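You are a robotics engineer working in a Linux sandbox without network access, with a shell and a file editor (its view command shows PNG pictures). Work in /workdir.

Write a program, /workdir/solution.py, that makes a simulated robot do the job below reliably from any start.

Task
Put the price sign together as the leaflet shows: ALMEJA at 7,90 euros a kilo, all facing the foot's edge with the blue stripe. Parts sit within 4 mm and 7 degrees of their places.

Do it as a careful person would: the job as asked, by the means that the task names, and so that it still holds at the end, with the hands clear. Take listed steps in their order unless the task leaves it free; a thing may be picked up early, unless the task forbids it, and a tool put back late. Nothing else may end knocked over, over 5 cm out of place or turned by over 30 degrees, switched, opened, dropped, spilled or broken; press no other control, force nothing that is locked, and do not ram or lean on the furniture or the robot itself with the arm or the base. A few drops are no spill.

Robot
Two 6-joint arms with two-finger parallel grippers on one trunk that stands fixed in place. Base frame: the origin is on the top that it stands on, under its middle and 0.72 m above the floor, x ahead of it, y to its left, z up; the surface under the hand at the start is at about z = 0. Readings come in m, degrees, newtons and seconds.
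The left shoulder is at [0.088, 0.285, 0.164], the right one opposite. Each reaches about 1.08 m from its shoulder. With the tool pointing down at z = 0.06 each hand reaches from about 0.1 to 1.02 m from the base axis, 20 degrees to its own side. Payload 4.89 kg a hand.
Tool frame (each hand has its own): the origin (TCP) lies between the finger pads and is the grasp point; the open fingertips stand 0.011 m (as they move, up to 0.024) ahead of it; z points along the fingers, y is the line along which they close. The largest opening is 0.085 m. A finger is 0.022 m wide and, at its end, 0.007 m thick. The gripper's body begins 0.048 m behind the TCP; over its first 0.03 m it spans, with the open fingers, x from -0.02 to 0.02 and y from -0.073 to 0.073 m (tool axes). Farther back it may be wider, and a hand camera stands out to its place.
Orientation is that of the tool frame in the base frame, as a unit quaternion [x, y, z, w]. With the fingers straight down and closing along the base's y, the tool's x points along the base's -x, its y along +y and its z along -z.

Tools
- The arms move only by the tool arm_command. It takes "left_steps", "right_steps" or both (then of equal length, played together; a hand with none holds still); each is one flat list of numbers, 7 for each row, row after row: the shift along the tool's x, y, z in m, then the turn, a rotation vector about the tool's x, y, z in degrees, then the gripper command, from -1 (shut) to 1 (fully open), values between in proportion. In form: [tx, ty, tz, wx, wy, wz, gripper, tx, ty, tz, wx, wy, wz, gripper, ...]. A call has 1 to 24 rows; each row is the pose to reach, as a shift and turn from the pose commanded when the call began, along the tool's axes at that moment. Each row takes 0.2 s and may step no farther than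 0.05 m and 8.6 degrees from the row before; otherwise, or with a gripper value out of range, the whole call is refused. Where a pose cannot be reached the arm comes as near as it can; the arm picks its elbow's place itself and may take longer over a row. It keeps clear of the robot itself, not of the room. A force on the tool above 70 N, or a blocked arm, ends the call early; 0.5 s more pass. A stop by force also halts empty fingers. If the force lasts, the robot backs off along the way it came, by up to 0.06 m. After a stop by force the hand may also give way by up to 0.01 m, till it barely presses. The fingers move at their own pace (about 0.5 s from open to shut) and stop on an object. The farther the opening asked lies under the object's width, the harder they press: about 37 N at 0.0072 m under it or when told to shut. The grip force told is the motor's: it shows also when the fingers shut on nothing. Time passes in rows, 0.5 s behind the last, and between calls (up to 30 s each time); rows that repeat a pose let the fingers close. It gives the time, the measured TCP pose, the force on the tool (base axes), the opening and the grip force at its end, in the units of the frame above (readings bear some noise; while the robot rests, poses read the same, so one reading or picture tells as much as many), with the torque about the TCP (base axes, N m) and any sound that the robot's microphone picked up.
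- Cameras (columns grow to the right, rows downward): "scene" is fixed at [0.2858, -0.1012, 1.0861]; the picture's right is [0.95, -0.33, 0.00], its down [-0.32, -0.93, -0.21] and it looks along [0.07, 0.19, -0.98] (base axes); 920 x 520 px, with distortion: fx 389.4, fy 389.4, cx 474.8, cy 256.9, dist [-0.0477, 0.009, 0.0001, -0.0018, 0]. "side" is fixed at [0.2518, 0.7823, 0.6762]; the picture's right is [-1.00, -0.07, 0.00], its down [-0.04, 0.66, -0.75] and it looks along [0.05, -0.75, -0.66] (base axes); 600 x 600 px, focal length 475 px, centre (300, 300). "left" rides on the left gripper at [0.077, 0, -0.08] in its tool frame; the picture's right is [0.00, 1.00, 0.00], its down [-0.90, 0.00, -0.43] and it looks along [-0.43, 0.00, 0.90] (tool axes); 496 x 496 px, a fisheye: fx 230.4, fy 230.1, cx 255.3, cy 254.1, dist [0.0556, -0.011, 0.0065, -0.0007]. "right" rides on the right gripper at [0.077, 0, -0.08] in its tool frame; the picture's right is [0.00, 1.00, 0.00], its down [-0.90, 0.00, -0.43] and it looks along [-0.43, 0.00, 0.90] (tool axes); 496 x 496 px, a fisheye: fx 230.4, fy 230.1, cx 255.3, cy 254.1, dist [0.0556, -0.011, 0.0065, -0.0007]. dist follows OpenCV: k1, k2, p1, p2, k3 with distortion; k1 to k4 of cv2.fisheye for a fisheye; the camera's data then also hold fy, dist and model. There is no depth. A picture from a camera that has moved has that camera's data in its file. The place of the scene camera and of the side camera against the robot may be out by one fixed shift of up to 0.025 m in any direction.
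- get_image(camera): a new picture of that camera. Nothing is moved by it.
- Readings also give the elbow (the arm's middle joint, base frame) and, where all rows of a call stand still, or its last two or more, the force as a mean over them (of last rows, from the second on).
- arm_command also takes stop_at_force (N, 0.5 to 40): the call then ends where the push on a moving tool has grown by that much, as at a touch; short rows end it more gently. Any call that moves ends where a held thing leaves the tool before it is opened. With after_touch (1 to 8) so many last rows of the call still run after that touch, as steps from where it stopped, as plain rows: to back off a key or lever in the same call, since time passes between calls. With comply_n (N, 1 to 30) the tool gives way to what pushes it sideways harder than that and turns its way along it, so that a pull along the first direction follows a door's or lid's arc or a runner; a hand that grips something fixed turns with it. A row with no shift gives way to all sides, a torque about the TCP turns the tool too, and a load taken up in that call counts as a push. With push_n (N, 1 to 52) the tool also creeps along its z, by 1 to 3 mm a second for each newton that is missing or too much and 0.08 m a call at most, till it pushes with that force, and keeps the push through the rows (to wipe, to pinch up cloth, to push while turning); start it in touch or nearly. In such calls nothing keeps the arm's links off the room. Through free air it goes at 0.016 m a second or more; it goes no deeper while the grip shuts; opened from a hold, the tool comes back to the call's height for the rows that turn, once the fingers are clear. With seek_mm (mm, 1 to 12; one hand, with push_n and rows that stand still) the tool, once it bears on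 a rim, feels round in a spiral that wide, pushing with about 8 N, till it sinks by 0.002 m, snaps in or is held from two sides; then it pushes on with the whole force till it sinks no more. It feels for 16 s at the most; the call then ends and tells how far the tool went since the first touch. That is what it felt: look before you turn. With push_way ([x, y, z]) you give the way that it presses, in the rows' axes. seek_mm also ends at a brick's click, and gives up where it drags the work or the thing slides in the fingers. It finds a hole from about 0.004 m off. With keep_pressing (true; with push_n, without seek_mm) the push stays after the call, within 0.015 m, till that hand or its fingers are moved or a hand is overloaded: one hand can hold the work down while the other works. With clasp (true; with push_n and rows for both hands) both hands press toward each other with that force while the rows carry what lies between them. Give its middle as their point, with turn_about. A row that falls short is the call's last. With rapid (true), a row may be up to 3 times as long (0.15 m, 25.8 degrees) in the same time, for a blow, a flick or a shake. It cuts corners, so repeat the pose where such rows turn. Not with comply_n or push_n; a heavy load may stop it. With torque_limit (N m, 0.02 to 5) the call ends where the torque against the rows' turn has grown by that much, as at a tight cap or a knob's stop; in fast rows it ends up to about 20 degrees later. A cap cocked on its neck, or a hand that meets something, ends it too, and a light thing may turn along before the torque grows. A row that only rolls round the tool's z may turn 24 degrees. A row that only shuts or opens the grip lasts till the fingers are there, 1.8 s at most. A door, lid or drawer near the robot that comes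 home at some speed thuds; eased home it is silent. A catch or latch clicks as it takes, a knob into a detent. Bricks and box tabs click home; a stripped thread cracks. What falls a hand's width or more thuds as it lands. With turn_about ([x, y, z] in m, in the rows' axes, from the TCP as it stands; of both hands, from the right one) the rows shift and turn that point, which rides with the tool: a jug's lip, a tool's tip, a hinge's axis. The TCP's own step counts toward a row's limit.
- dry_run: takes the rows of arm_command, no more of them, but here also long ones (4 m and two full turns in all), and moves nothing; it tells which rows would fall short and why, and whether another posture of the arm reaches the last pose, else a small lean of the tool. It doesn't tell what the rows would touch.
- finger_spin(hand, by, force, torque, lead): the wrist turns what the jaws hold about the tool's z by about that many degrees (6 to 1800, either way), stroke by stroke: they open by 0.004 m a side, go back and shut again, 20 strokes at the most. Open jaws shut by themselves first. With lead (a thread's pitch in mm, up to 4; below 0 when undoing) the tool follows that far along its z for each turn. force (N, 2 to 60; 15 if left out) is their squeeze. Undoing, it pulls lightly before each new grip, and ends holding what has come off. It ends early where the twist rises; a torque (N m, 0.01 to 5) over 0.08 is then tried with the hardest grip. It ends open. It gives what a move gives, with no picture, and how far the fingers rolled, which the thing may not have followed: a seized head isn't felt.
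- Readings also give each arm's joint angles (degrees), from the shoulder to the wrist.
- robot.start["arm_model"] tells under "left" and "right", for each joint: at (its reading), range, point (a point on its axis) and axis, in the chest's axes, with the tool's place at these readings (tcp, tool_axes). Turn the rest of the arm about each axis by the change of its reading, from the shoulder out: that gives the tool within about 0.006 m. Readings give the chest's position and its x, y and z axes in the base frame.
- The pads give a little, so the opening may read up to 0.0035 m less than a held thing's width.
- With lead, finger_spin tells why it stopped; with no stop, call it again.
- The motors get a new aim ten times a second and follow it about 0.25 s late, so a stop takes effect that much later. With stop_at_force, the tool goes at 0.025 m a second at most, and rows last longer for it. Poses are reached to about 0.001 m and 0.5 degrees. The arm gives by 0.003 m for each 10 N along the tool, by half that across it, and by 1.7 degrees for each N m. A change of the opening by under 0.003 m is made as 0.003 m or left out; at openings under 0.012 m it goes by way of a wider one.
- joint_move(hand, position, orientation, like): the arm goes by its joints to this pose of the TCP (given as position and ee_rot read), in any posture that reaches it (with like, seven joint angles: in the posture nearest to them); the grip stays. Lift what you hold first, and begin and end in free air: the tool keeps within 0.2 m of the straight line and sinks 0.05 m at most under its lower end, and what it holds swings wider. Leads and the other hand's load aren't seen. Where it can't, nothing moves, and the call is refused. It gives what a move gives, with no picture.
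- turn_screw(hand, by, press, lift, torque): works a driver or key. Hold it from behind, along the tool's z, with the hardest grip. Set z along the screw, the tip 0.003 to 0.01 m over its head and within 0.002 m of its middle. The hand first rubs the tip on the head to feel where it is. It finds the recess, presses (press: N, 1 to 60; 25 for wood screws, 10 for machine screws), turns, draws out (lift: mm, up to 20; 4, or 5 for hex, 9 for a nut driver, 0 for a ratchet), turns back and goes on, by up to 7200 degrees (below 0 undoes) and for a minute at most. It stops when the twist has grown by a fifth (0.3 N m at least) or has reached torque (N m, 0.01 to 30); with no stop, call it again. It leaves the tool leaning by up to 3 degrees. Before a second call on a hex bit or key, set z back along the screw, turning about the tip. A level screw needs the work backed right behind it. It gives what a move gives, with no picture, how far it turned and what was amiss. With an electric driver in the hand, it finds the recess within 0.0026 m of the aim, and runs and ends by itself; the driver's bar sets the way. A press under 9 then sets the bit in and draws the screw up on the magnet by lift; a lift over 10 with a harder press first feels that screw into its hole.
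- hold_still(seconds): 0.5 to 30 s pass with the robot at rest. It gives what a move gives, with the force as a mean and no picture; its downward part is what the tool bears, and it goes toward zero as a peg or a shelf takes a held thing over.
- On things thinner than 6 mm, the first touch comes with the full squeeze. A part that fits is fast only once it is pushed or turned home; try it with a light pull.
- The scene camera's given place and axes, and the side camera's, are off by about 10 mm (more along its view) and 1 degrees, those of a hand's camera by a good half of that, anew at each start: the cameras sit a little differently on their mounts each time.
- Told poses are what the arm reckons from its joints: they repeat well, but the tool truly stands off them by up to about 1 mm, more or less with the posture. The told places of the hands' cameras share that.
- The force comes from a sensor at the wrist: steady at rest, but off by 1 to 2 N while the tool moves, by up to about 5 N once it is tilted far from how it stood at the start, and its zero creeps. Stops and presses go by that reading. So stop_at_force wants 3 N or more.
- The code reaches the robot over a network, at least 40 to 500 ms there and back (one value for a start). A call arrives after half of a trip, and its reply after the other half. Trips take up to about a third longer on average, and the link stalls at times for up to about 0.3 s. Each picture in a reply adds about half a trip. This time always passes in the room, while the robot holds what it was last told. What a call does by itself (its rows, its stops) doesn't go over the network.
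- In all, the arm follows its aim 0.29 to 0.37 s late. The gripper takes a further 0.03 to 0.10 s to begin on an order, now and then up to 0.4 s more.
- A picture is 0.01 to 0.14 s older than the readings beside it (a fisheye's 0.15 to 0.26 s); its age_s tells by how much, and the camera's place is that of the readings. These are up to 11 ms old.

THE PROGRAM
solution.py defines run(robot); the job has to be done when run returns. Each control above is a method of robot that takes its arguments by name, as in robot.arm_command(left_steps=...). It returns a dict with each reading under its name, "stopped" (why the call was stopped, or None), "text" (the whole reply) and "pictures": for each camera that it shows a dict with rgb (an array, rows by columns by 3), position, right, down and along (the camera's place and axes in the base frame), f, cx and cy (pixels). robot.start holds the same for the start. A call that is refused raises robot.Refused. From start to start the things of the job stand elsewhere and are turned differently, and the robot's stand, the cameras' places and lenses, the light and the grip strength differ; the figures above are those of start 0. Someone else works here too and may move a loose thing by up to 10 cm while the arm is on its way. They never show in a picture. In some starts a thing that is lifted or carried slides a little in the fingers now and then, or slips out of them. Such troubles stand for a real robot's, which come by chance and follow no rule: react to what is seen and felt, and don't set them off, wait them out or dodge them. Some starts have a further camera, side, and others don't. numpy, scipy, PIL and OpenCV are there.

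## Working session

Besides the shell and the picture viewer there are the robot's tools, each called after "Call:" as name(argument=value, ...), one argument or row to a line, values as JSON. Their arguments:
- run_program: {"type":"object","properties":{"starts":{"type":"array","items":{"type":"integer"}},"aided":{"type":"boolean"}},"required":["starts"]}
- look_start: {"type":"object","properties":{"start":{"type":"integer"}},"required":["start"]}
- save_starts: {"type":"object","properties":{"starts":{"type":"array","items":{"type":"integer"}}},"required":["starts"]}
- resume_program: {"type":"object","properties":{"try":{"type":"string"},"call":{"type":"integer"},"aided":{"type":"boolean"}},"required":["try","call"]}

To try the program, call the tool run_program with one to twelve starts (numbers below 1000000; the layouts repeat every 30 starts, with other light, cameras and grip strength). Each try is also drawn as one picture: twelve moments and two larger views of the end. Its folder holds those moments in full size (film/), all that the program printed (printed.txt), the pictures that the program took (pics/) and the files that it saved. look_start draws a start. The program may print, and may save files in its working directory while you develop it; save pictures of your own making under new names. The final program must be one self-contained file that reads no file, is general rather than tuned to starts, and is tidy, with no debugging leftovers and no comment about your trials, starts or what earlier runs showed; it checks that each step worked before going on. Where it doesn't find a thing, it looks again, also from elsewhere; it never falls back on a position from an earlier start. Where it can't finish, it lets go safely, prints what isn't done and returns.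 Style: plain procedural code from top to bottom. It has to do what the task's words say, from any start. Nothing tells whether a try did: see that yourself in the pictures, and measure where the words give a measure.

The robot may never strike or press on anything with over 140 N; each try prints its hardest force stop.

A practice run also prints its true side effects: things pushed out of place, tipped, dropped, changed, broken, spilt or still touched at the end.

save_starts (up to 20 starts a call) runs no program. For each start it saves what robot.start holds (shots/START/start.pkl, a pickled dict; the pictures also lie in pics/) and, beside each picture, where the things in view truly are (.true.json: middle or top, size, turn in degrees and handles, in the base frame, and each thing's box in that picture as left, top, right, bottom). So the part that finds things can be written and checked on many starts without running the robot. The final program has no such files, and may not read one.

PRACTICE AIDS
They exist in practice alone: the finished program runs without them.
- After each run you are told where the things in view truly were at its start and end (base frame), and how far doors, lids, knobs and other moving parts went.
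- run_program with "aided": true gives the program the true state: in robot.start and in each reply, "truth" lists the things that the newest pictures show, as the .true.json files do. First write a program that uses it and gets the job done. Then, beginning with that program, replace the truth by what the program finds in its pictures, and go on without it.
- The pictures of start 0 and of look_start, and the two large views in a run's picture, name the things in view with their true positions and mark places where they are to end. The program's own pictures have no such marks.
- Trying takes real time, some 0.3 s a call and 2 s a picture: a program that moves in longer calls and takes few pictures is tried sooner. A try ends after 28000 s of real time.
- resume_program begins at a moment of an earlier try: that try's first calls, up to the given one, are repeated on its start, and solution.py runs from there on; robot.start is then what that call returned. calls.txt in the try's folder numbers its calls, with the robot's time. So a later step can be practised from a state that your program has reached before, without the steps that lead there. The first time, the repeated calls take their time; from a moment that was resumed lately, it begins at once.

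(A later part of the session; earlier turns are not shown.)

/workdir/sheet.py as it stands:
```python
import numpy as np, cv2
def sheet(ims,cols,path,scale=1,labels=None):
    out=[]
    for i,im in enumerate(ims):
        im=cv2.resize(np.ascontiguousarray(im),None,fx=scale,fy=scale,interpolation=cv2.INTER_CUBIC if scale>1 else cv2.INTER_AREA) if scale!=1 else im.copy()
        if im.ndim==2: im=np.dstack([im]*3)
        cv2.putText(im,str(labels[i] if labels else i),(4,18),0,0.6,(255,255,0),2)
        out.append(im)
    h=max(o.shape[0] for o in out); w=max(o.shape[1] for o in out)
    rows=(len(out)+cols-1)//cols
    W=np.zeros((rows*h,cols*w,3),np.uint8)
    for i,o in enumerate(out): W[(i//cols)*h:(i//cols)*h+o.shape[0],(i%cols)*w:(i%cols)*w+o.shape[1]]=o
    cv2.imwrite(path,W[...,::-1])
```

View /workdir/tmp/a.png

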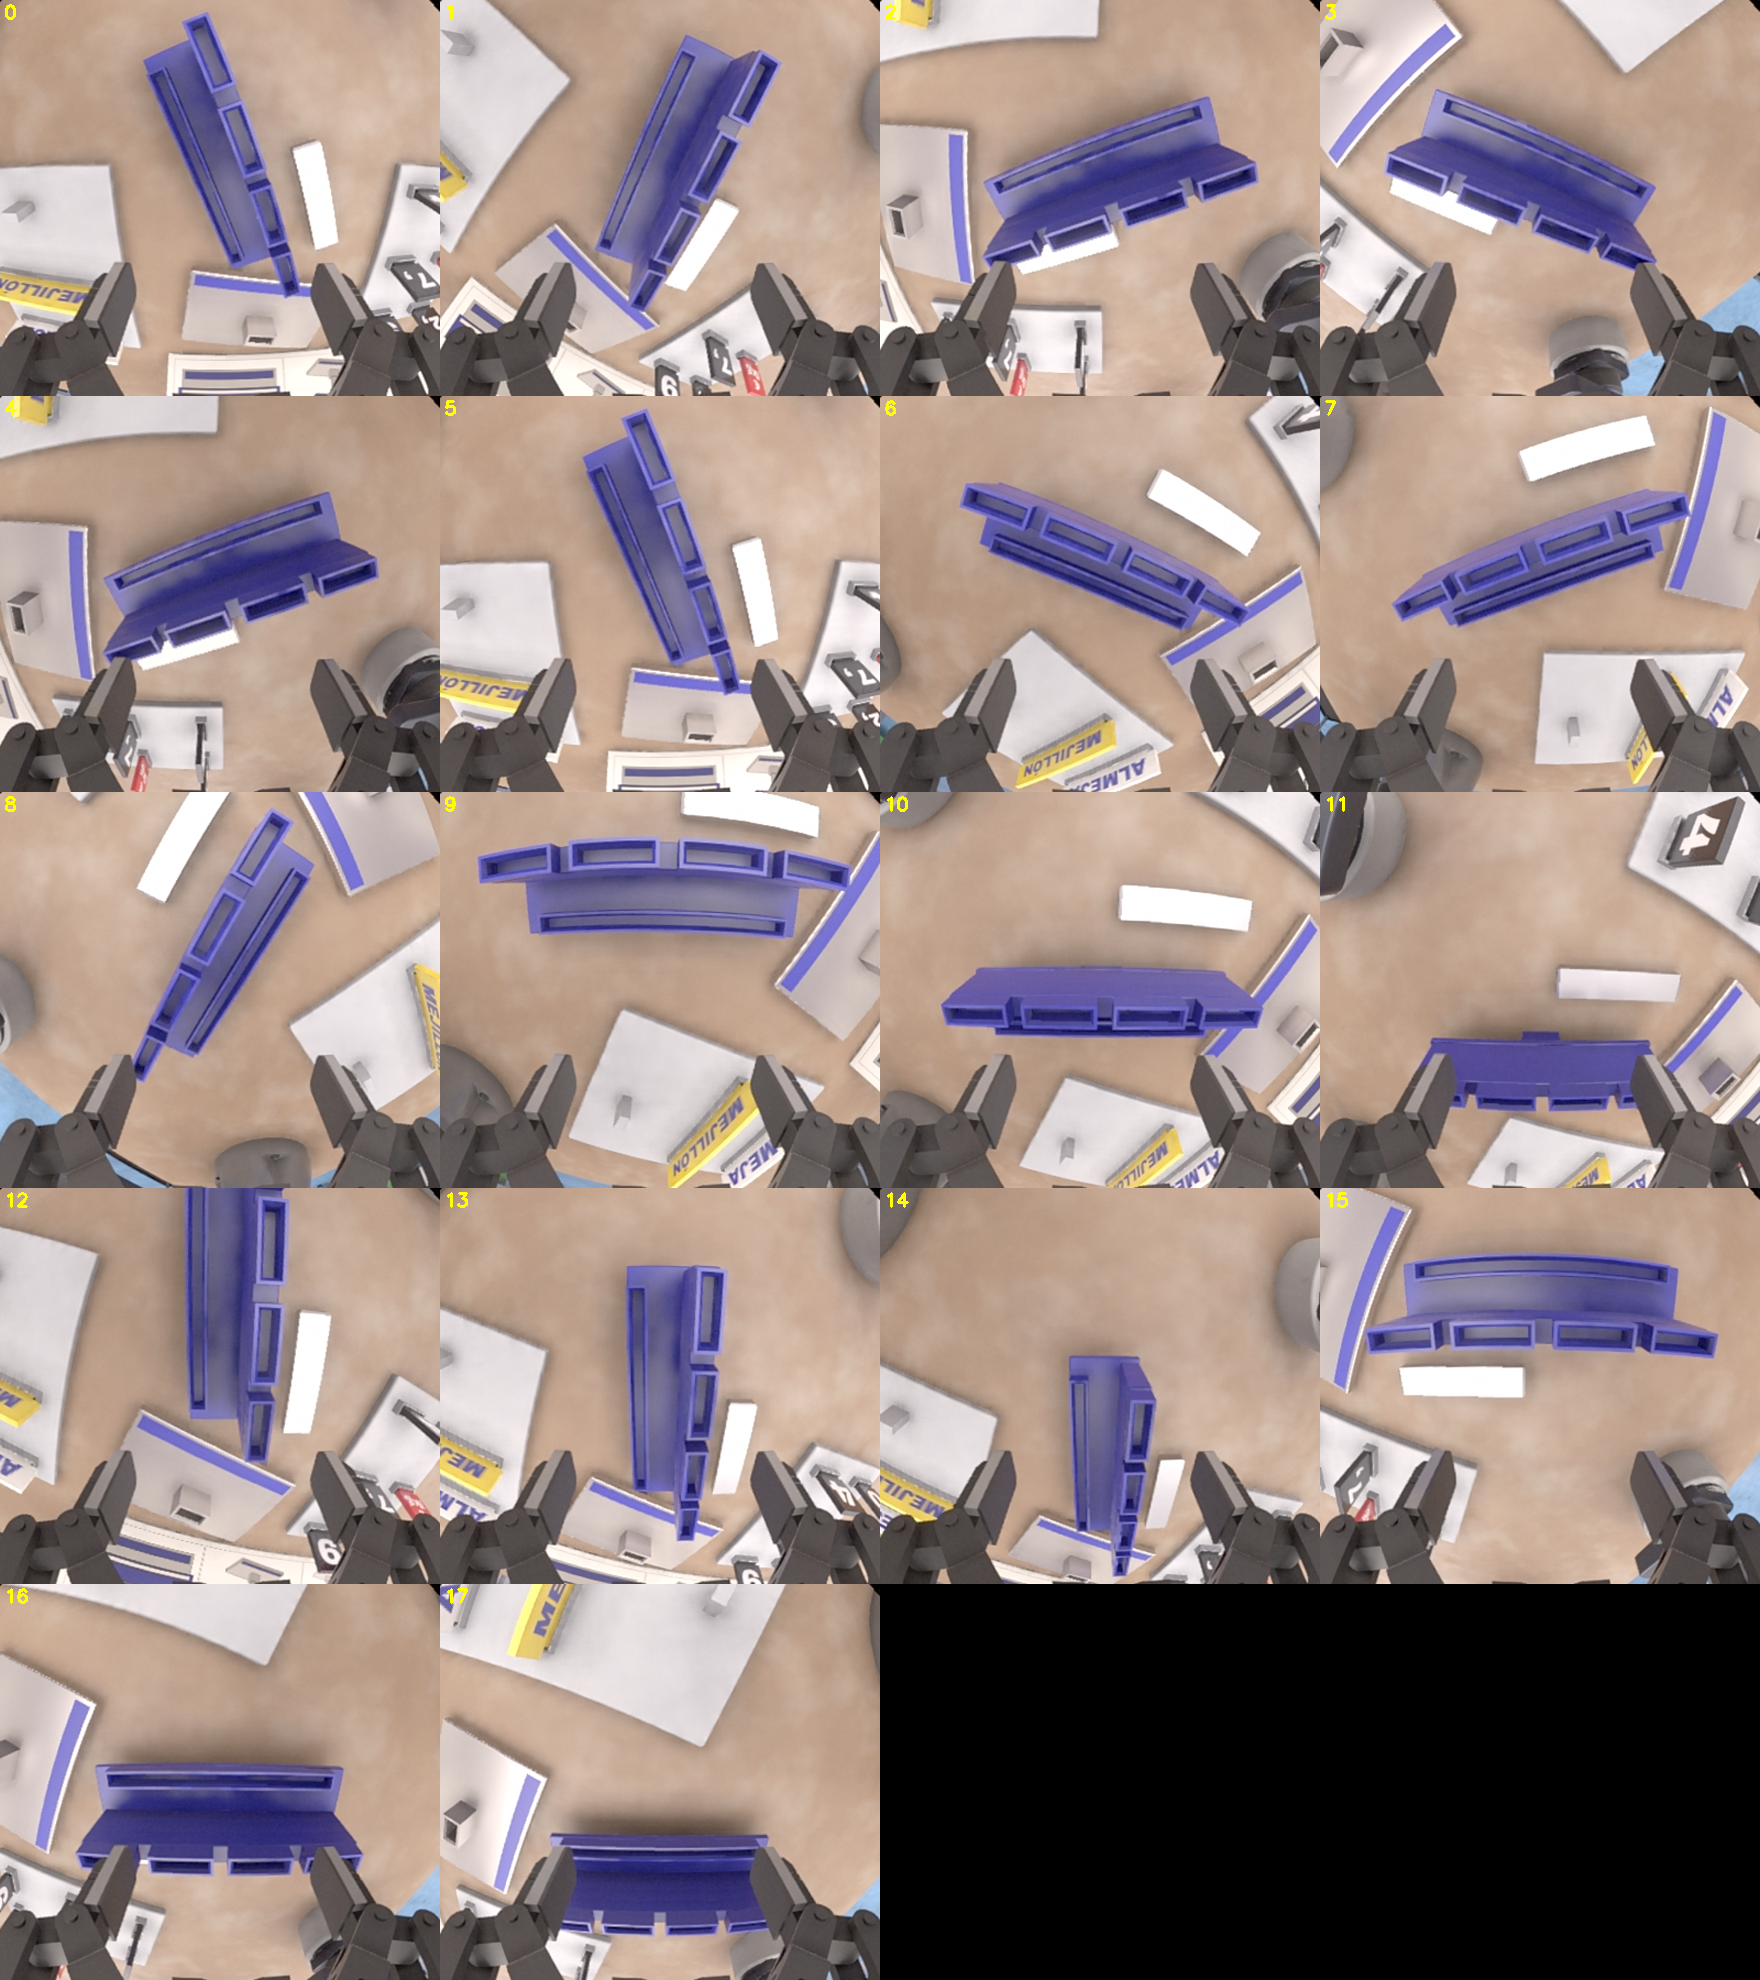

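```bash
cd /workdir; python3 -c "
import pickle,numpy as np
from sheet import *
L=pickle.load(open('runs/005_start5/views.pkl','rb'))
sheet([l['cam']['rgb'][40:400,50:460] for l in L[18:32]],4,'tmp/a.png',1.1,labels=list(range(18,32)))
sheet([l['cam']['rgb'][::-1,::-1][120:450,40:440] for l in L[32:36]],2,'tmp/b.png',2)
"
```

```text
(no output)
```

View /workdir/tmp/a.png

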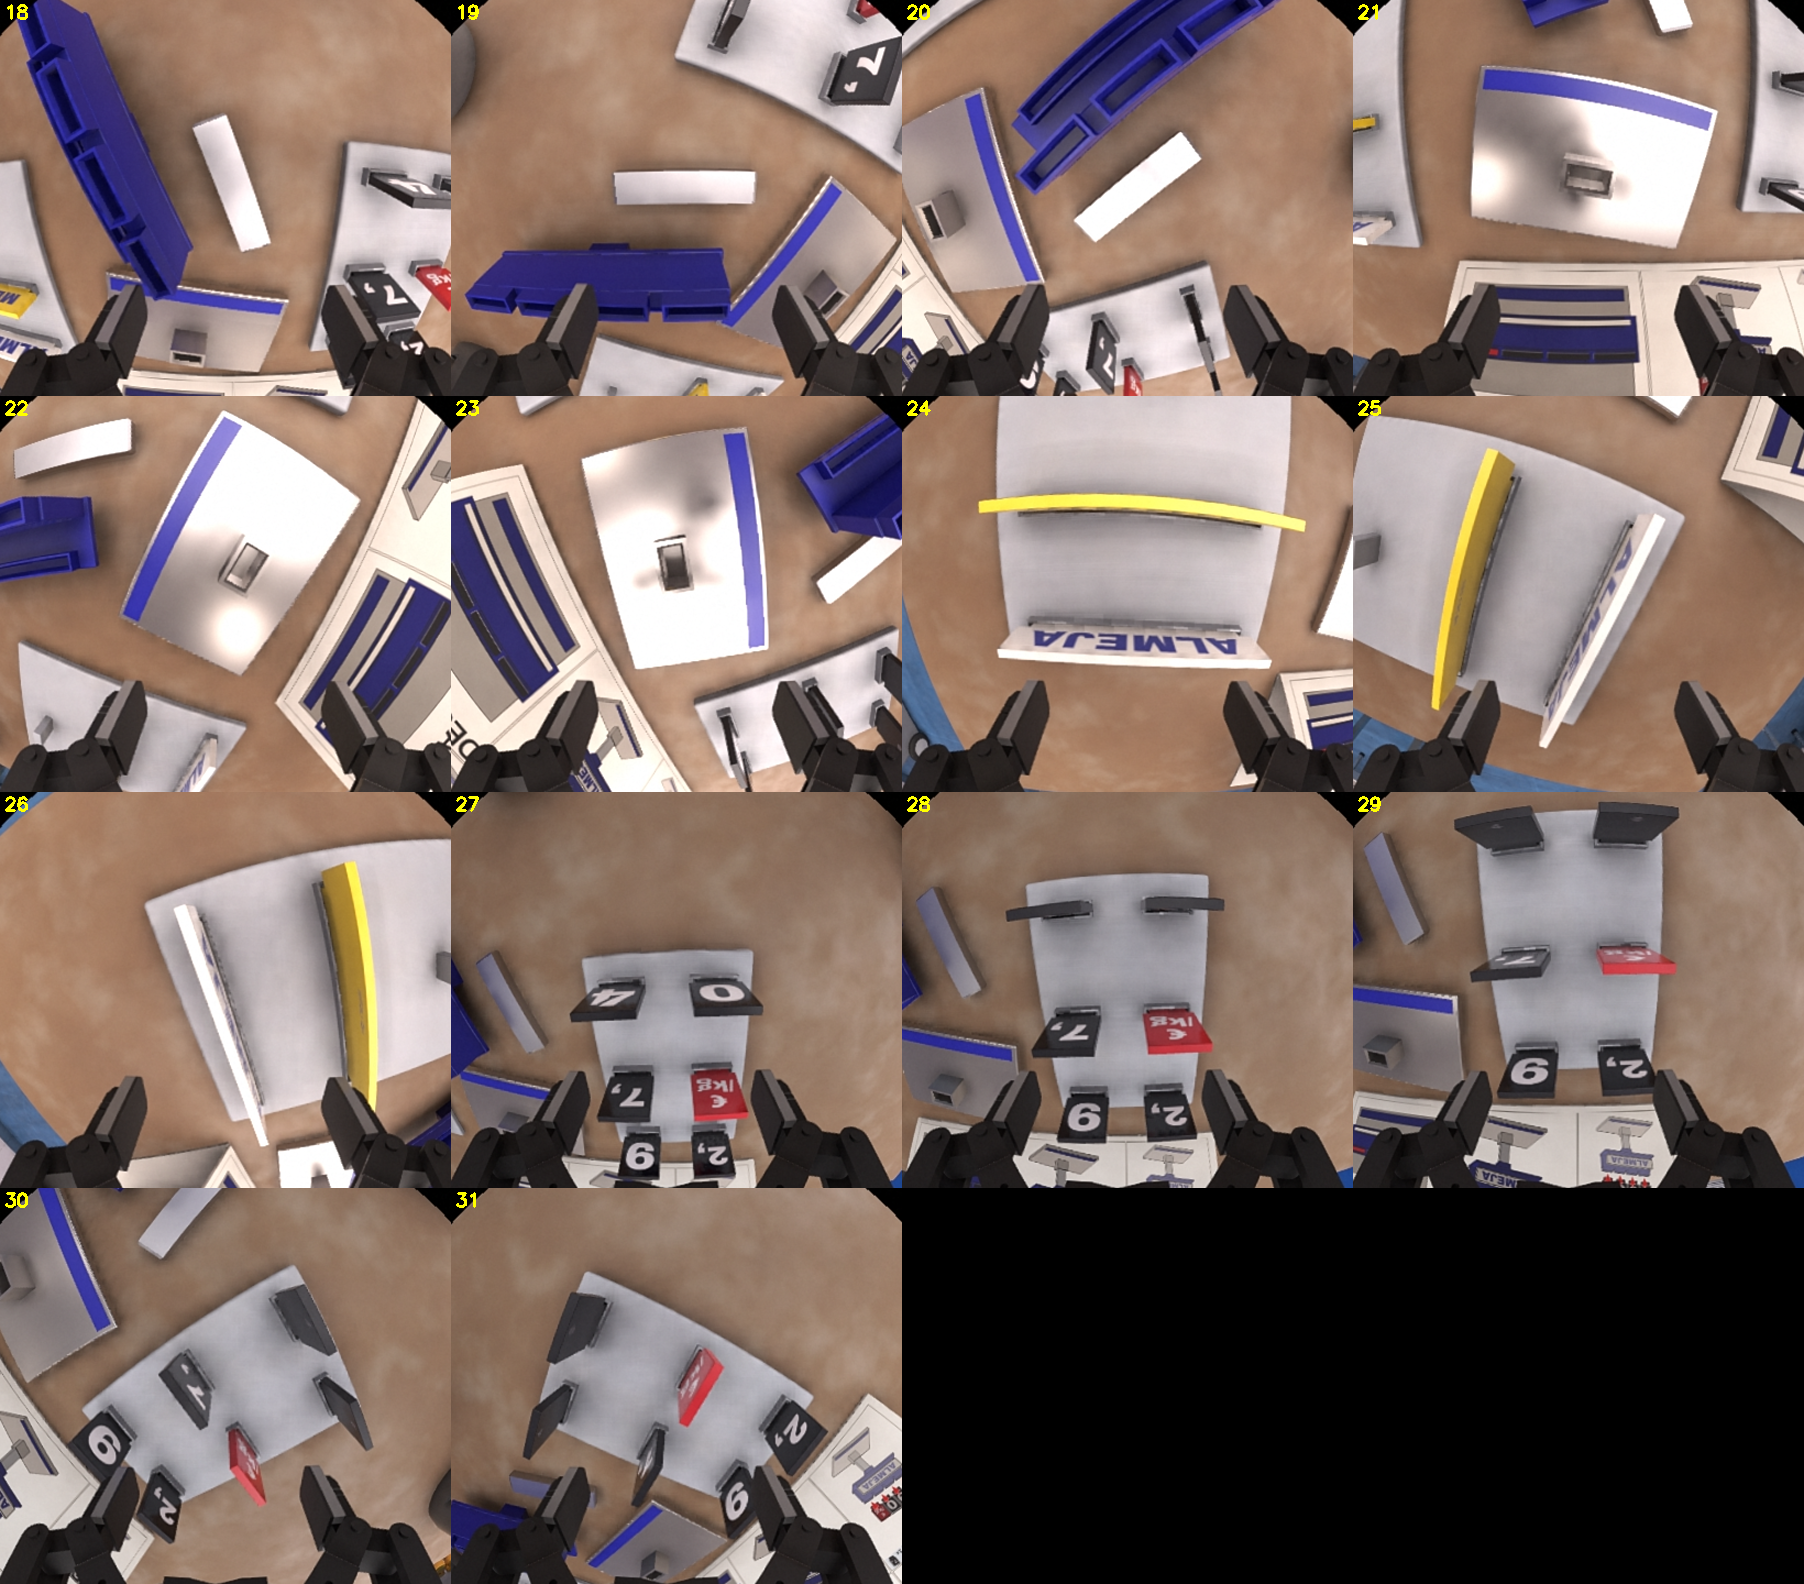

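View /workdir/tmp/b.png

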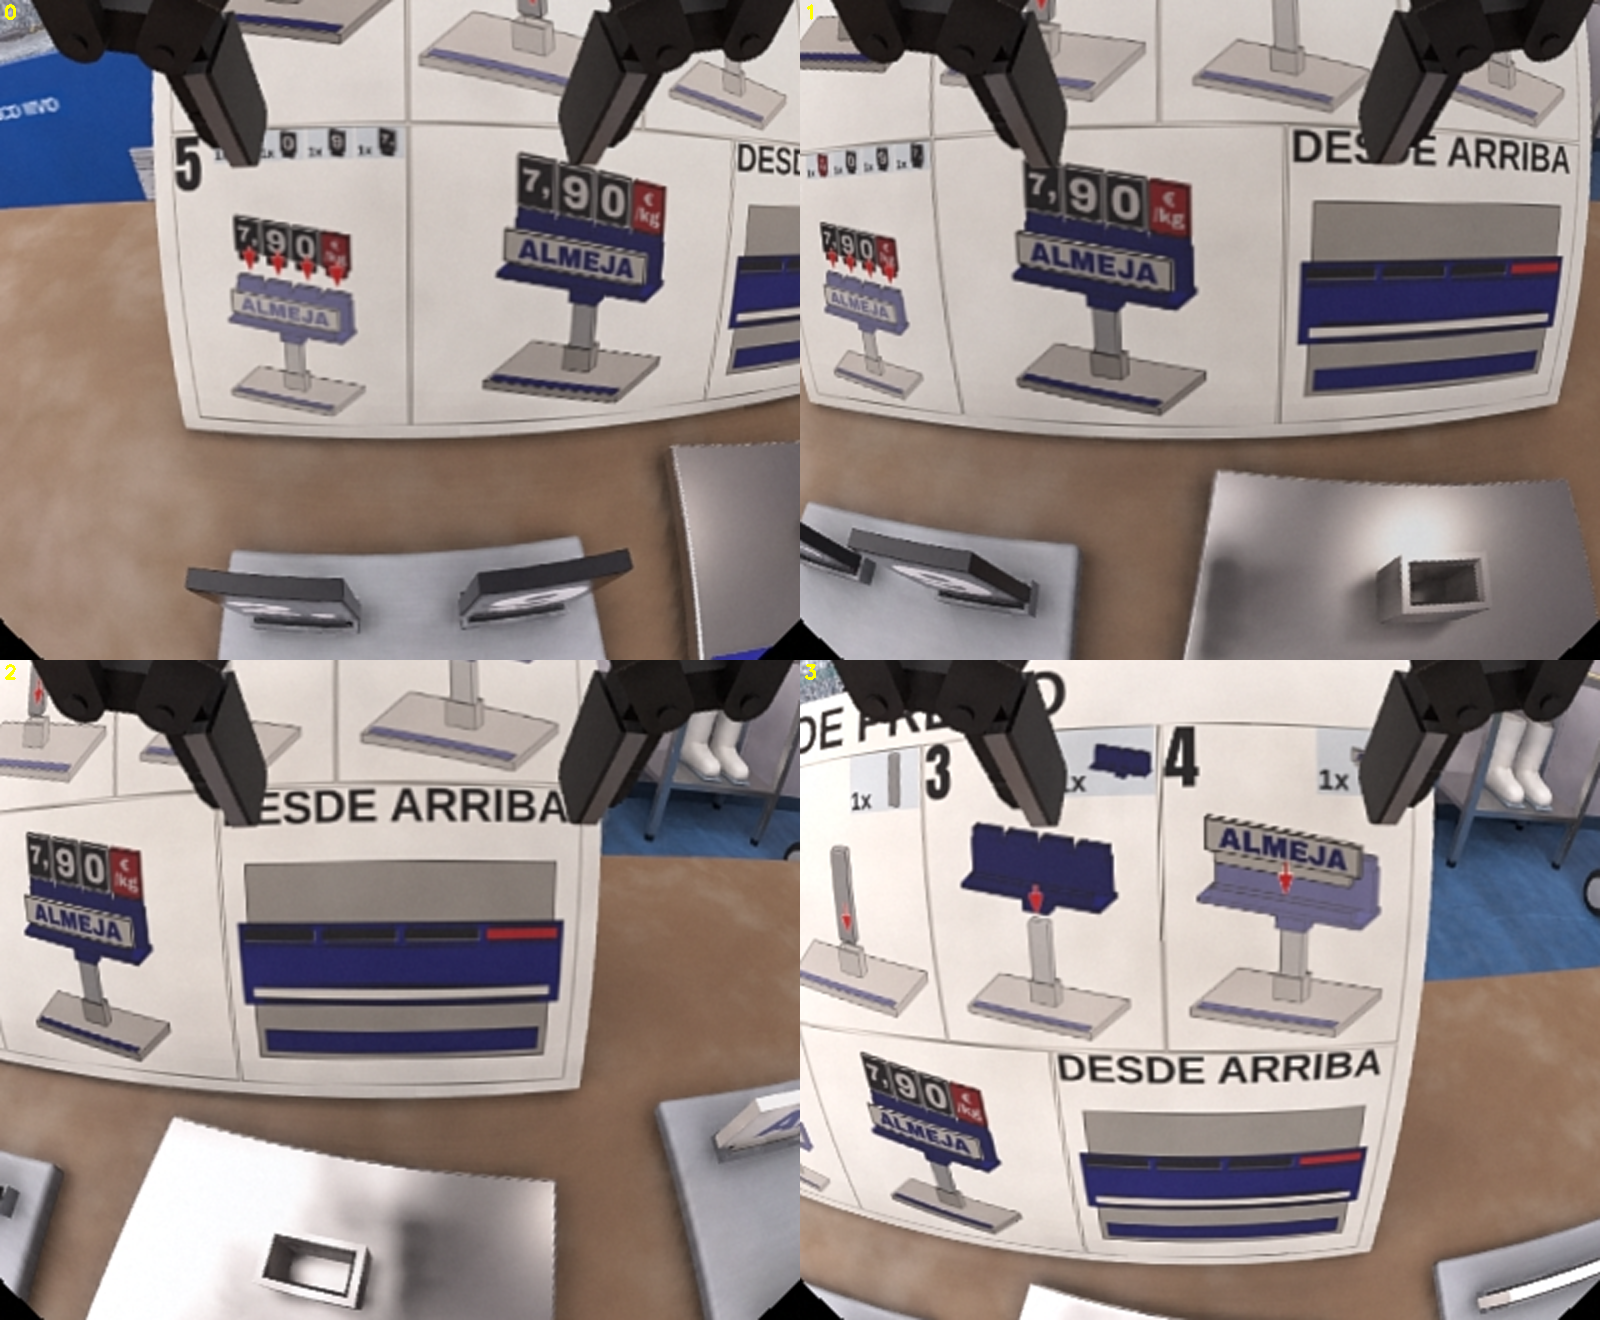

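```bash
cd /workdir
cat > fitdev.py <<'EOF'
import numpy as np, cv2, pickle
from scipy.spatial.transform import Rotation as Rot
from scipy.optimize import least_squares
from scipy.ndimage import map_coordinates
def se3(v):
    T=np.eye(4); T[:3,:3]=Rot.from_rotvec(v[3:]).as_matrix(); T[:3,3]=v[:3]; return T
def tf(T,P): return P@T[:3,:3].T+T[:3,3]
def cam_T(c):
    T=np.eye(4); R=np.c_[c['right'],c['down'],c['along']]; u,_,vt=np.linalg.svd(R); T[:3,:3]=u@vt; T[:3,3]=c['position']; return T
def proj(c,Tc,P):
    Q=(P-Tc[:3,3])@Tc[:3,:3]; d=c['dist']
    r=np.hypot(Q[:,0],Q[:,1]); th=np.arctan2(r,Q[:,2]); t2=th*th
    s=th*(1+t2*(d[0]+t2*(d[1]+t2*(d[2]+t2*d[3]))))/np.maximum(r,1e-12)
    return np.c_[c['cx']+c['f']*Q[:,0]*s,c['cy']+c['fy']*Q[:,1]*s]
def inside(B,P):
    return ((P[:,None]>B[None,:,0])&(P[:,None]<B[None,:,1])).all(2).any(1)
def samples(B,paint=0,sp=0.003):
    """B (n,2,3) lo/hi; the last `paint` boxes are paint"""
    out=[]
    S=B[:len(B)-paint]
    for i,b in enumerate(B):
        for a in range(3):
            L=b[1,a]-b[0,a]
            if L<0.0015: continue
            n=max(1,int(L/sp)); t=(np.arange(n)+.5)/n
            u,v=(a+1)%3,(a+2)%3
            for su in (0,1):
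                for sv in (0,1):
                    W=np.zeros((n,3)); W[:,a]=t; W[:,u]=su; W[:,v]=sv
                    P=b[0]+W*(b[1]-b[0]); cnt=0
                    for du in(-1,1):
                        for dv in(-1,1):
                            e=np.zeros(3); e[u]=du*1e-5; e[v]=dv*1e-5
                            cnt=cnt+inside(S,P+e)
                    ok=(cnt%2==1) if i<len(S) else (cnt==0)
                    for w in W[ok]: out.append((i,a,*w))
    out=np.array(out); return out[:,0].astype(int),out[:,1].astype(int),out[:,2:]
def blocked(B,P,c):
    D=c-P; D=np.where(abs(D)<1e-9,1e-9,D); P=P+D/np.linalg.norm(D,axis=1)[:,None]*3e-4
    t0=(B[None,:,0]+2e-5-P[:,None])/D[:,None]; t1=(B[None,:,1]-2e-5-P[:,None])/D[:,None]
    lo=np.minimum(t0,t1).max(2); hi=np.maximum(t0,t1).min(2)
    return ((hi>np.maximum(lo,0))&(lo<1)).any(1)
def prep(c):
    im=np.sqrt(c['rgb'].astype(np.float32)/255)*255
    return cv2.GaussianBlur(im,(0,0),0.5)
def measure(im,uv,nrm,reach):
    s=np.arange(-reach-1,reach+1.01,0.5); tan=np.c_[-nrm[:,1],nrm[:,0]]
    acc=0
    for k in(-1.5,0,1.5):
        X=(uv[:,None]+s[None,:,None]*nrm[:,None]+k*tan[:,None]).astype(np.float32)
        acc=acc+cv2.remap(im,X[...,0],X[...,1],cv2.INTER_CUBIC)
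    g=np.linalg.norm(acc[:,2:]-acc[:,:-2],axis=2)/3; s=s[1:-1]
    pk=(g[:,1:-1]>=g[:,:-2])&(g[:,1:-1]>g[:,2:])&(g[:,1:-1]>3)
    sc=pk*np.sqrt(g[:,1:-1])*np.exp(-0.5*(s[1:-1]/(0.6*reach))**2)
    j=sc.argmax(1)+1; i=np.arange(len(g)); a,b,c=g[i,j-1],g[i,j],g[i,j+1]
    return s[j]+0.25*(a-c)/np.minimum(a-2*b+c,-1e-6), np.where(sc.max(1)>0,b,0)
def finger_mask(uv):
    x=abs(uv[:,0]-255); return (uv[:,1]>285)&(x>60)|(uv[:,1]>385)|(np.hypot(uv[:,0]-255,uv[:,1]-254)>235)|(uv.min(1)<6)|(uv.max(1)>489)
def joint_fit(views,models,par,free,reaches,prior={},verbose=True,mask=finger_mask):
    """models: name -> (fn(par)->boxes, paint, posefn(par,view)->T); par: dict of arrays/floats"""
    for v in views:
        if 'im' not in v: v['im']=prep(v['cam']); v['Tc']=cam_T(v['cam'])
    def unpack(x):
        p=dict(par); i=0
        for k in free:
            n=np.size(par[k]); p[k]=x[i:i+n] if np.ndim(par[k]) else x[i]; i+=n
        return p
    def camT(v,p): return v['Tc']@se3(p['cal_'+v['hand']+v.get('run','')])
    for reach in reaches:
        obs=[]; Bs={n:np.array(m[0](par)) for n,m in models.items()}
        sm={n:samples(Bs[n],models[n][1]) for n in models}
        for v in views:
            Tc=camT(v,par); Ts={n:m[2](par,v) for n,m in models.items()}
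            for n,m in models.items():
                if Ts[n] is None: continue
                bi,ax,W=sm[n]; B=Bs[n]; P=tf(Ts[n],B[bi,0]+W*(B[bi,1]-B[bi,0])); D=Ts[n][:3,ax].T
                uv=proj(v['cam'],Tc,P); dist=np.linalg.norm(P-Tc[:3,3],axis=1); ok=~mask(uv)&(dist<0.3)
                for o in models:
                    if Ts[o] is None or not ok.any(): continue
                    I=np.linalg.inv(Ts[o]); ok[ok]&=~blocked(Bs[o][:len(Bs[o])-models[o][1]],tf(I,P[ok]),tf(I,Tc[:3,3]))
                if ok.sum()<5: continue
                uv=uv[ok]; t=proj(v['cam'],Tc,P[ok]+D[ok]*1e-4)-uv; t/=np.linalg.norm(t,axis=1)[:,None]; nr=np.c_[-t[:,1],t[:,0]]
                off,g=measure(v['im'],uv,nr,reach); k=g>0
                obs.append((v,n,bi[ok][k],W[ok][k],uv[k]+nr[k]*off[k,None],nr[k],np.sqrt(np.minimum(g[k],25)/25)))
        x0=np.concatenate([np.atleast_1d(par[k]) for k in free]).astype(float)
        def res(x):
            p=unpack(x); Bs={n:np.array(m[0](p)) for n,m in models.items()}; R=[]; cache={}
            for v,n,bi,W,uv,nr,w in obs:
                if id(v) not in cache: cache[id(v)]=camT(v,p)
                B=Bs[n]; P=tf(models[n][2](p,v),B[bi,0]+W*(B[bi,1]-B[bi,0]))
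                R.append(((proj(v['cam'],cache[id(v)],P)-uv)*nr).sum(1)*w)
            R.append((x-x0)*300)
            return np.concatenate(R)
        x=x0.copy()
        J=np.array([(res(x+1e-6*e)-res(x-0*e))/1e-6 if False else res(x+1e-6*e) for e in np.eye(len(x))]); r0=res(x); J=((J-r0)/1e-6).T
        dx=np.zeros(len(x))
        for it in range(8):
            r=r0+J@dx; w=1/(1+(r/(0.2*reach+0.1))**2); w[-len(x):]=1
            dx=-np.linalg.solve((J*w[:,None]).T@J,(J*w[:,None]).T@r0)
        par.update(unpack(x+dx))
        if verbose: print(reach,len(r),'med',np.median(abs(r)).round(3))
    return par
def overlay(v,models,par,box=None,scale=3,gamma=0.7):
    Tc=cam_T(v['cam'])@se3(par['cal_'+v['hand']+v.get('run','')])
    im=cv2.resize((255*(v['cam']['rgb']/255.)**gamma).astype(np.uint8),None,fx=scale,fy=scale,interpolation=cv2.INTER_CUBIC)
    Bs={n:np.array(m[0](par)) for n,m in models.items()}; Ts={n:m[2](par,v) for n,m in models.items()}
    for n,m in models.items():
        if Ts[n] is None: continue
        B=Bs[n]; bi,ax,W=samples(B,m[1],0.0015); P=tf(Ts[n],B[bi,0]+W*(B[bi,1]-B[bi,0])); ok=np.ones(len(P),bool)
        for o in models:
            if Ts[o] is None: continue
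            I=np.linalg.inv(Ts[o]); ok&=~blocked(Bs[o][:len(Bs[o])-models[o][1]],tf(I,P),tf(I,Tc[:3,3]))
        for u in (proj(v['cam'],Tc,P[ok])+0.5)*scale-0.5:
            cv2.circle(im,(int(u[0]*16),int(u[1]*16)),12,(0,255,0),-1,cv2.LINE_AA,4)
    if box: im=im[box[1]*scale:box[3]*scale,box[0]*scale:box[2]*scale]
    return im
def rect(v,par,T,xr,yr,res=0.0002,gamma=0.6):
    Tc=cam_T(v['cam'])@se3(par['cal_'+v['hand']+v.get('run','')])
    X,Y=np.meshgrid(np.arange(xr[0],xr[1],res),np.arange(yr[1],yr[0],-res))
    uv=proj(v['cam'],Tc,tf(T,np.c_[X.ravel(),Y.ravel(),0*X.ravel()])).reshape(X.shape+(2,)).astype(np.float32)
    im=cv2.remap((255*(v['cam']['rgb']/255.)**gamma).astype(np.uint8),uv[...,0],uv[...,1],cv2.INTER_CUBIC)
    for x in np.arange(np.ceil(xr[0]*100),xr[1]*100):
        i=int((x/100-xr[0])/res); im[:8,i:i+1]=(255,255,0) if x else (255,0,0); im[-8:,i:i+1]=(255,255,0) if x else (255,0,0)
    for y in np.arange(np.ceil(yr[0]*100),yr[1]*100):
        i=int((yr[1]-y/100)/res); im[i:i+1,:8]=(255,255,0) if y else (255,0,0); im[i:i+1,-8:]=(255,255,0) if y else (255,0,0)
    return im
def bx(x0,x1,y0,y1,z0,z1): return [[x0,y0,z0],[x1,y1,z1]]
def sleeve(cx,cy,ix,iy,w,z0,z1):
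    a,b=ix/2,iy/2
    return [bx(cx-a-w,cx+a+w,cy-b-w,cy-b,z0,z1),bx(cx-a-w,cx+a+w,cy+b,cy+b+w,z0,z1),bx(cx-a-w,cx-a,cy-b,cy+b,z0,z1),bx(cx+a,cx+a+w,cy-b,cy+b,z0,z1)]
def flat(v,z=0): return se3(np.array([v[0],v[1],z,0,0,v[2]]))
EOF
cat > m1.py <<'EOF'
from fitdev import *
from sheet import sheet
V=[v for v in pickle.load(open('runs/005_start5/views.pkl','rb'))]
rad=np.radians
par=dict(cal_right=np.zeros(6),cal_left=np.zeros(6),foot=np.array([.395,-.076,rad(-99)]),stem=np.array([.249,-.036,rad(-69)]),pb=np.array([.34,-.322,rad(-92)]),tb=np.array([.318,.119,rad(-88)]),
 fh=0.008,ph=0.01,th=0.01,sx=0.08,s0=-0.0545,s1=-0.042,hold=np.array([.215,-.122,rad(22)]))
models=dict(
 foot=(lambda p:[bx(-.085,.085,-.0575,.0575,0,p['fh']),bx(-p['sx'],p['sx'],p['s0'],p['s1'],p['fh'],p['fh']+1e-4)],1,lambda p,v:flat(p['foot'])),
 stem=(lambda p:[bx(-.012,.012,-.0525,.0525,0,.012)],0,lambda p,v:flat(p['stem'])),
 pb=(lambda p:[bx(-.1,.1,-.125,.125,0,p['ph'])],0,lambda p,v:flat(p['pb'])),
 tb=(lambda p:[bx(-.07,.07,-.11,.11,0,p['th'])],0,lambda p,v:flat(p['tb'])))
joint_fit(V,models,par,['cal_right','cal_left'],[14,12,10,8,6])
joint_fit(V,models,par,['cal_right','cal_left','foot','stem','pb','tb','fh','ph','th','sx','s0','s1'],[5,4,3,2,2])
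for k,v in par.items(): print(k,np.round(v,4))
pickle.dump(par,open('tmp/par1.pkl','wb'))
H=lambda z:flat(par['hold'],z)
sheet([rect(V[9],par,H(0.086),(-.1,.1),(-.0,.035)),rect(V[15],par,H(0.086),(-.1,.1),(-.0,.035)),rect(V[15],par,H(0.036),(-.1,.1),(-.03,.01)),rect(V[9],par,H(0.036),(-.1,.1),(-.03,.01))],1,'tmp/a.png')
sheet([overlay(V[21],models,par,(130,60,400,300)),overlay(V[19],models,par,(150,130,420,370))],2,'tmp/b.png')
EOF
time python3 m1.py
```

```text
14 16302 med 1.517
12 16364 med 1.537
10 16326 med 1.422
8 16322 med 1.222
6 16312 med 0.981
5 16339 med 0.412
4 16284 med 0.37
3 16184 med 0.336
2 15808 med 0.302
2 15807 med 0.298
cal_right [-0.0042 -0.0002  0.002  -0.0007 -0.0011 -0.0075]
cal_left [ 0.0047 -0.     -0.01   -0.0106  0.0022  0.0044]
foot [ 0.3957 -0.0761 -1.7309]
stem [ 0.2495 -0.0363 -1.2077]
pb [ 0.3407 -0.3232 -1.6068]
tb [ 0.3181  0.1191 -1.5366]
fh 0.0092
ph 0.0067
th 0.0091
sx 0.0803
s0 -0.0575
s1 -0.0391
hold [ 0.215 -0.122  0.384]
real	0m6.545s
user	0m5.593s
sys	0m0.565s
```

View /workdir/tmp/a.png

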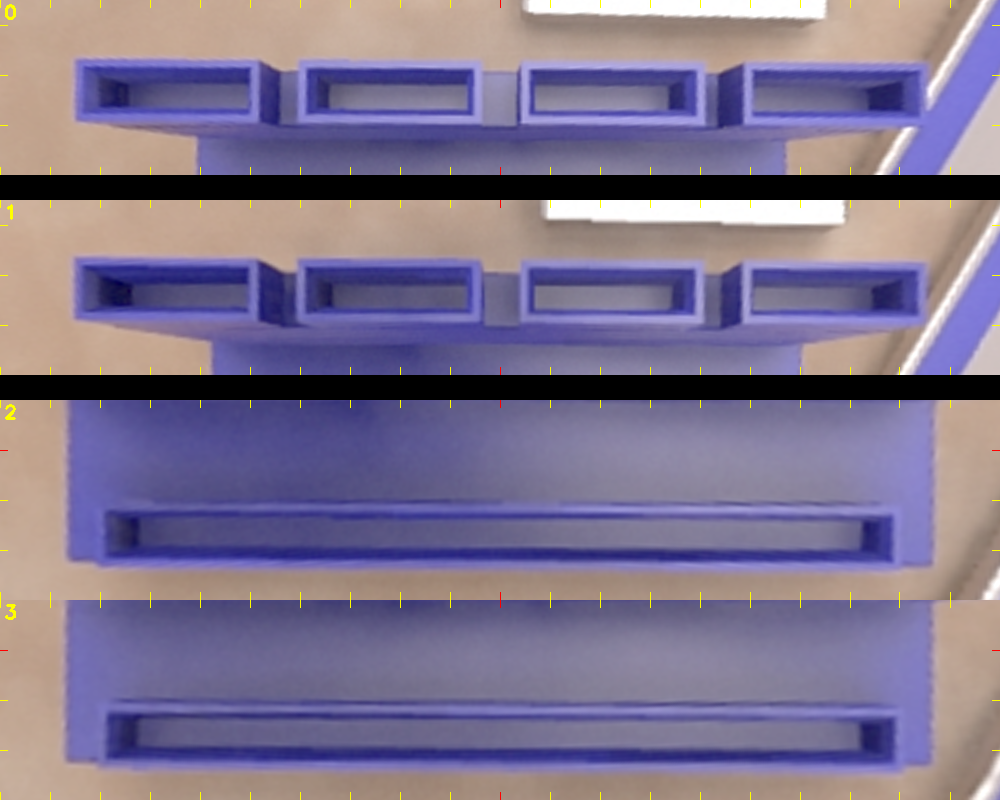

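View /workdir/tmp/b.png

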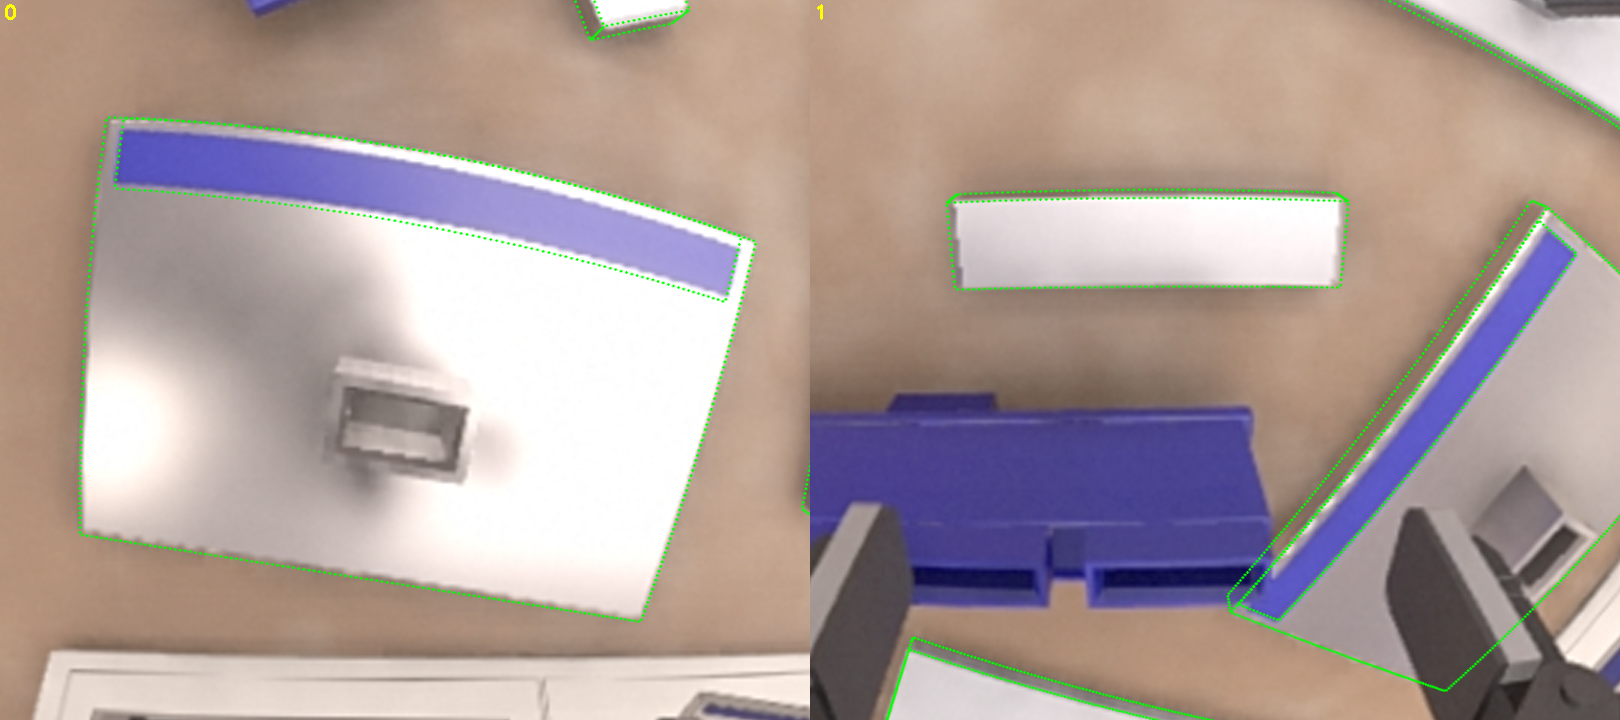

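```bash
cd /workdir; cat > m2.py <<'EOF'
from fitdev import *
from sheet import sheet
V=[v for v in pickle.load(open('runs/005_start5/views.pkl','rb'))]
par=pickle.load(open('tmp/par1.pkl','rb'))
par.update(s0=-0.0535,s1=-0.0395,fh=0.01,ph=0.008,th=0.008,
 sz0=0.021,sz1=0.026,shx=0.091,sy0=-0.0237,sy1=0.0237,wy0=0.0105,wy1=0.0225,wx=0.089,wz=0.074,top=0.086,pitch=0.0445,pix=0.033,piy=0.0084,pw=0.002,py=0.0168,
 lx=0.152,ly=0.0082,lcy=-0.017,lz=0.036,lw=0.002,ky=0.0,kix=0.026,kiy=0.014,kw=0.003,
 fy=0.012,fix=0.026,fiy=0.014,fw=0.003,fz=0.04)
def holder(p):
    B=[bx(-p['shx'],p['shx'],p['sy0'],p['sy1'],p['sz0'],p['sz1']),bx(-p['wx'],p['wx'],p['wy0'],p['wy1'],p['sz1'],p['wz'])]
    for k in(-1.5,-.5,.5,1.5): B+=sleeve(k*p['pitch'],p['py'],p['pix'],p['piy'],p['pw'],p['wz'],p['top'])
    B+=sleeve(0,p['lcy'],p['lx'],p['ly'],p['lw'],p['sz1'],p['lz'])
    B+=sleeve(0,p['ky'],p['kix'],p['kiy'],p['kw'],0,p['sz0'])
    return B
def foot(p): return [bx(-.085,.085,-.0575,.0575,0,p['fh'])]+sleeve(0,p['fy'],p['fix'],p['fiy'],p['fw'],p['fh'],p['fz'])+[bx(-p['sx'],p['sx'],p['s0'],p['s1'],p['fh'],p['fh']+1e-4)]
models=dict(
 foot=(foot,1,lambda p,v:flat(p['foot'])),
 holder=(holder,0,lambda p,v:flat(p['hold'])),
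 stem=(lambda p:[bx(-.012,.012,-.0525,.0525,0,.012)],0,lambda p,v:flat(p['stem'])),
 pb=(lambda p:[bx(-.1,.1,-.125,.125,0,p['ph'])],0,lambda p,v:flat(p['pb'])),
 tb=(lambda p:[bx(-.07,.07,-.11,.11,0,p['th'])],0,lambda p,v:flat(p['tb'])))
if __name__=='__main__':
  joint_fit(V,models,par,['hold','fy','sz1','lz','wz','ky'],[6,5,4,3])
  joint_fit(V,models,par,['cal_right','hold','foot','stem','pb','tb','fh','ph','sx','s0','s1']+'sz0 sz1 shx sy0 sy1 wy0 wy1 wx wz top pitch pix piy pw py lx ly lcy lz lw ky fy fix fiy fw fz'.split(),[3,3,2,2,2,1.5,1.5])
  print({k:np.round(v,4).tolist() for k,v in par.items()})
  pickle.dump(par,open('tmp/par2.pkl','wb'))
  sheet([overlay(V[21],models,par,(130,60,400,300)),overlay(V[19],models,par,(60,160,330,400)),overlay(V[2],models,par,(130,100,420,340)),overlay(V[14],models,par,(130,180,400,420))],2,'tmp/b.png')
EOF
time python3 m2.py
```

```text
6 34626 med 0.723
5 34995 med 0.642
4 34927 med 0.573
3 34726 med 0.517
3 34774 med 0.401
3 34990 med 0.391
2 34844 med 0.353
2 34908 med 0.343
2 35069 med 0.339
1.5 34149 med 0.32
1.5 34251 med 0.317
{'cal_right': [-0.0046, -0.0005, 0.002, -0.0019, 0.0004, -0.0079], 'cal_left': [0.0047, -0.0, -0.01, -0.0106, 0.0022, 0.0044], 'foot': [0.3952, -0.0762, -1.7315], 'stem': [0.2494, -0.0363, -1.2064], 'pb': [0.3408, -0.3232, -1.6069], 'tb': [0.318, 0.1193, -1.5369], 'fh': 0.0101, 'ph': 0.0067, 'th': 0.008, 'sx': 0.08, 's0': -0.0534, 's1': -0.0393, 'hold': [0.2148, -0.1214, 0.3792], 'sz0': 0.0239, 'sz1': 0.0282, 'shx': 0.0909, 'sy0': -0.0245, 'sy1': 0.0236, 'wy0': 0.0101, 'wy1': 0.0231, 'wx': 0.0872, 'wz': 0.0718, 'top': 0.0848, 'pitch': 0.0451, 'pix': 0.0337, 'piy': 0.0093, 'pw': 0.0017, 'py': 0.0164, 'lx': 0.1534, 'ly': 0.0081, 'lcy': -0.0169, 'lz': 0.0396, 'lw': 0.0015, 'ky': 0.0006, 'kix': 0.026, 'kiy':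 0.014, 'kw': 0.003, 'fy': 0.0072, 'fix': 0.027, 'fiy': 0.015, 'fw': 0.0027, 'fz': 0.0387}
real	0m16.020s
user	0m15.076s
sys	0m0.364s
```

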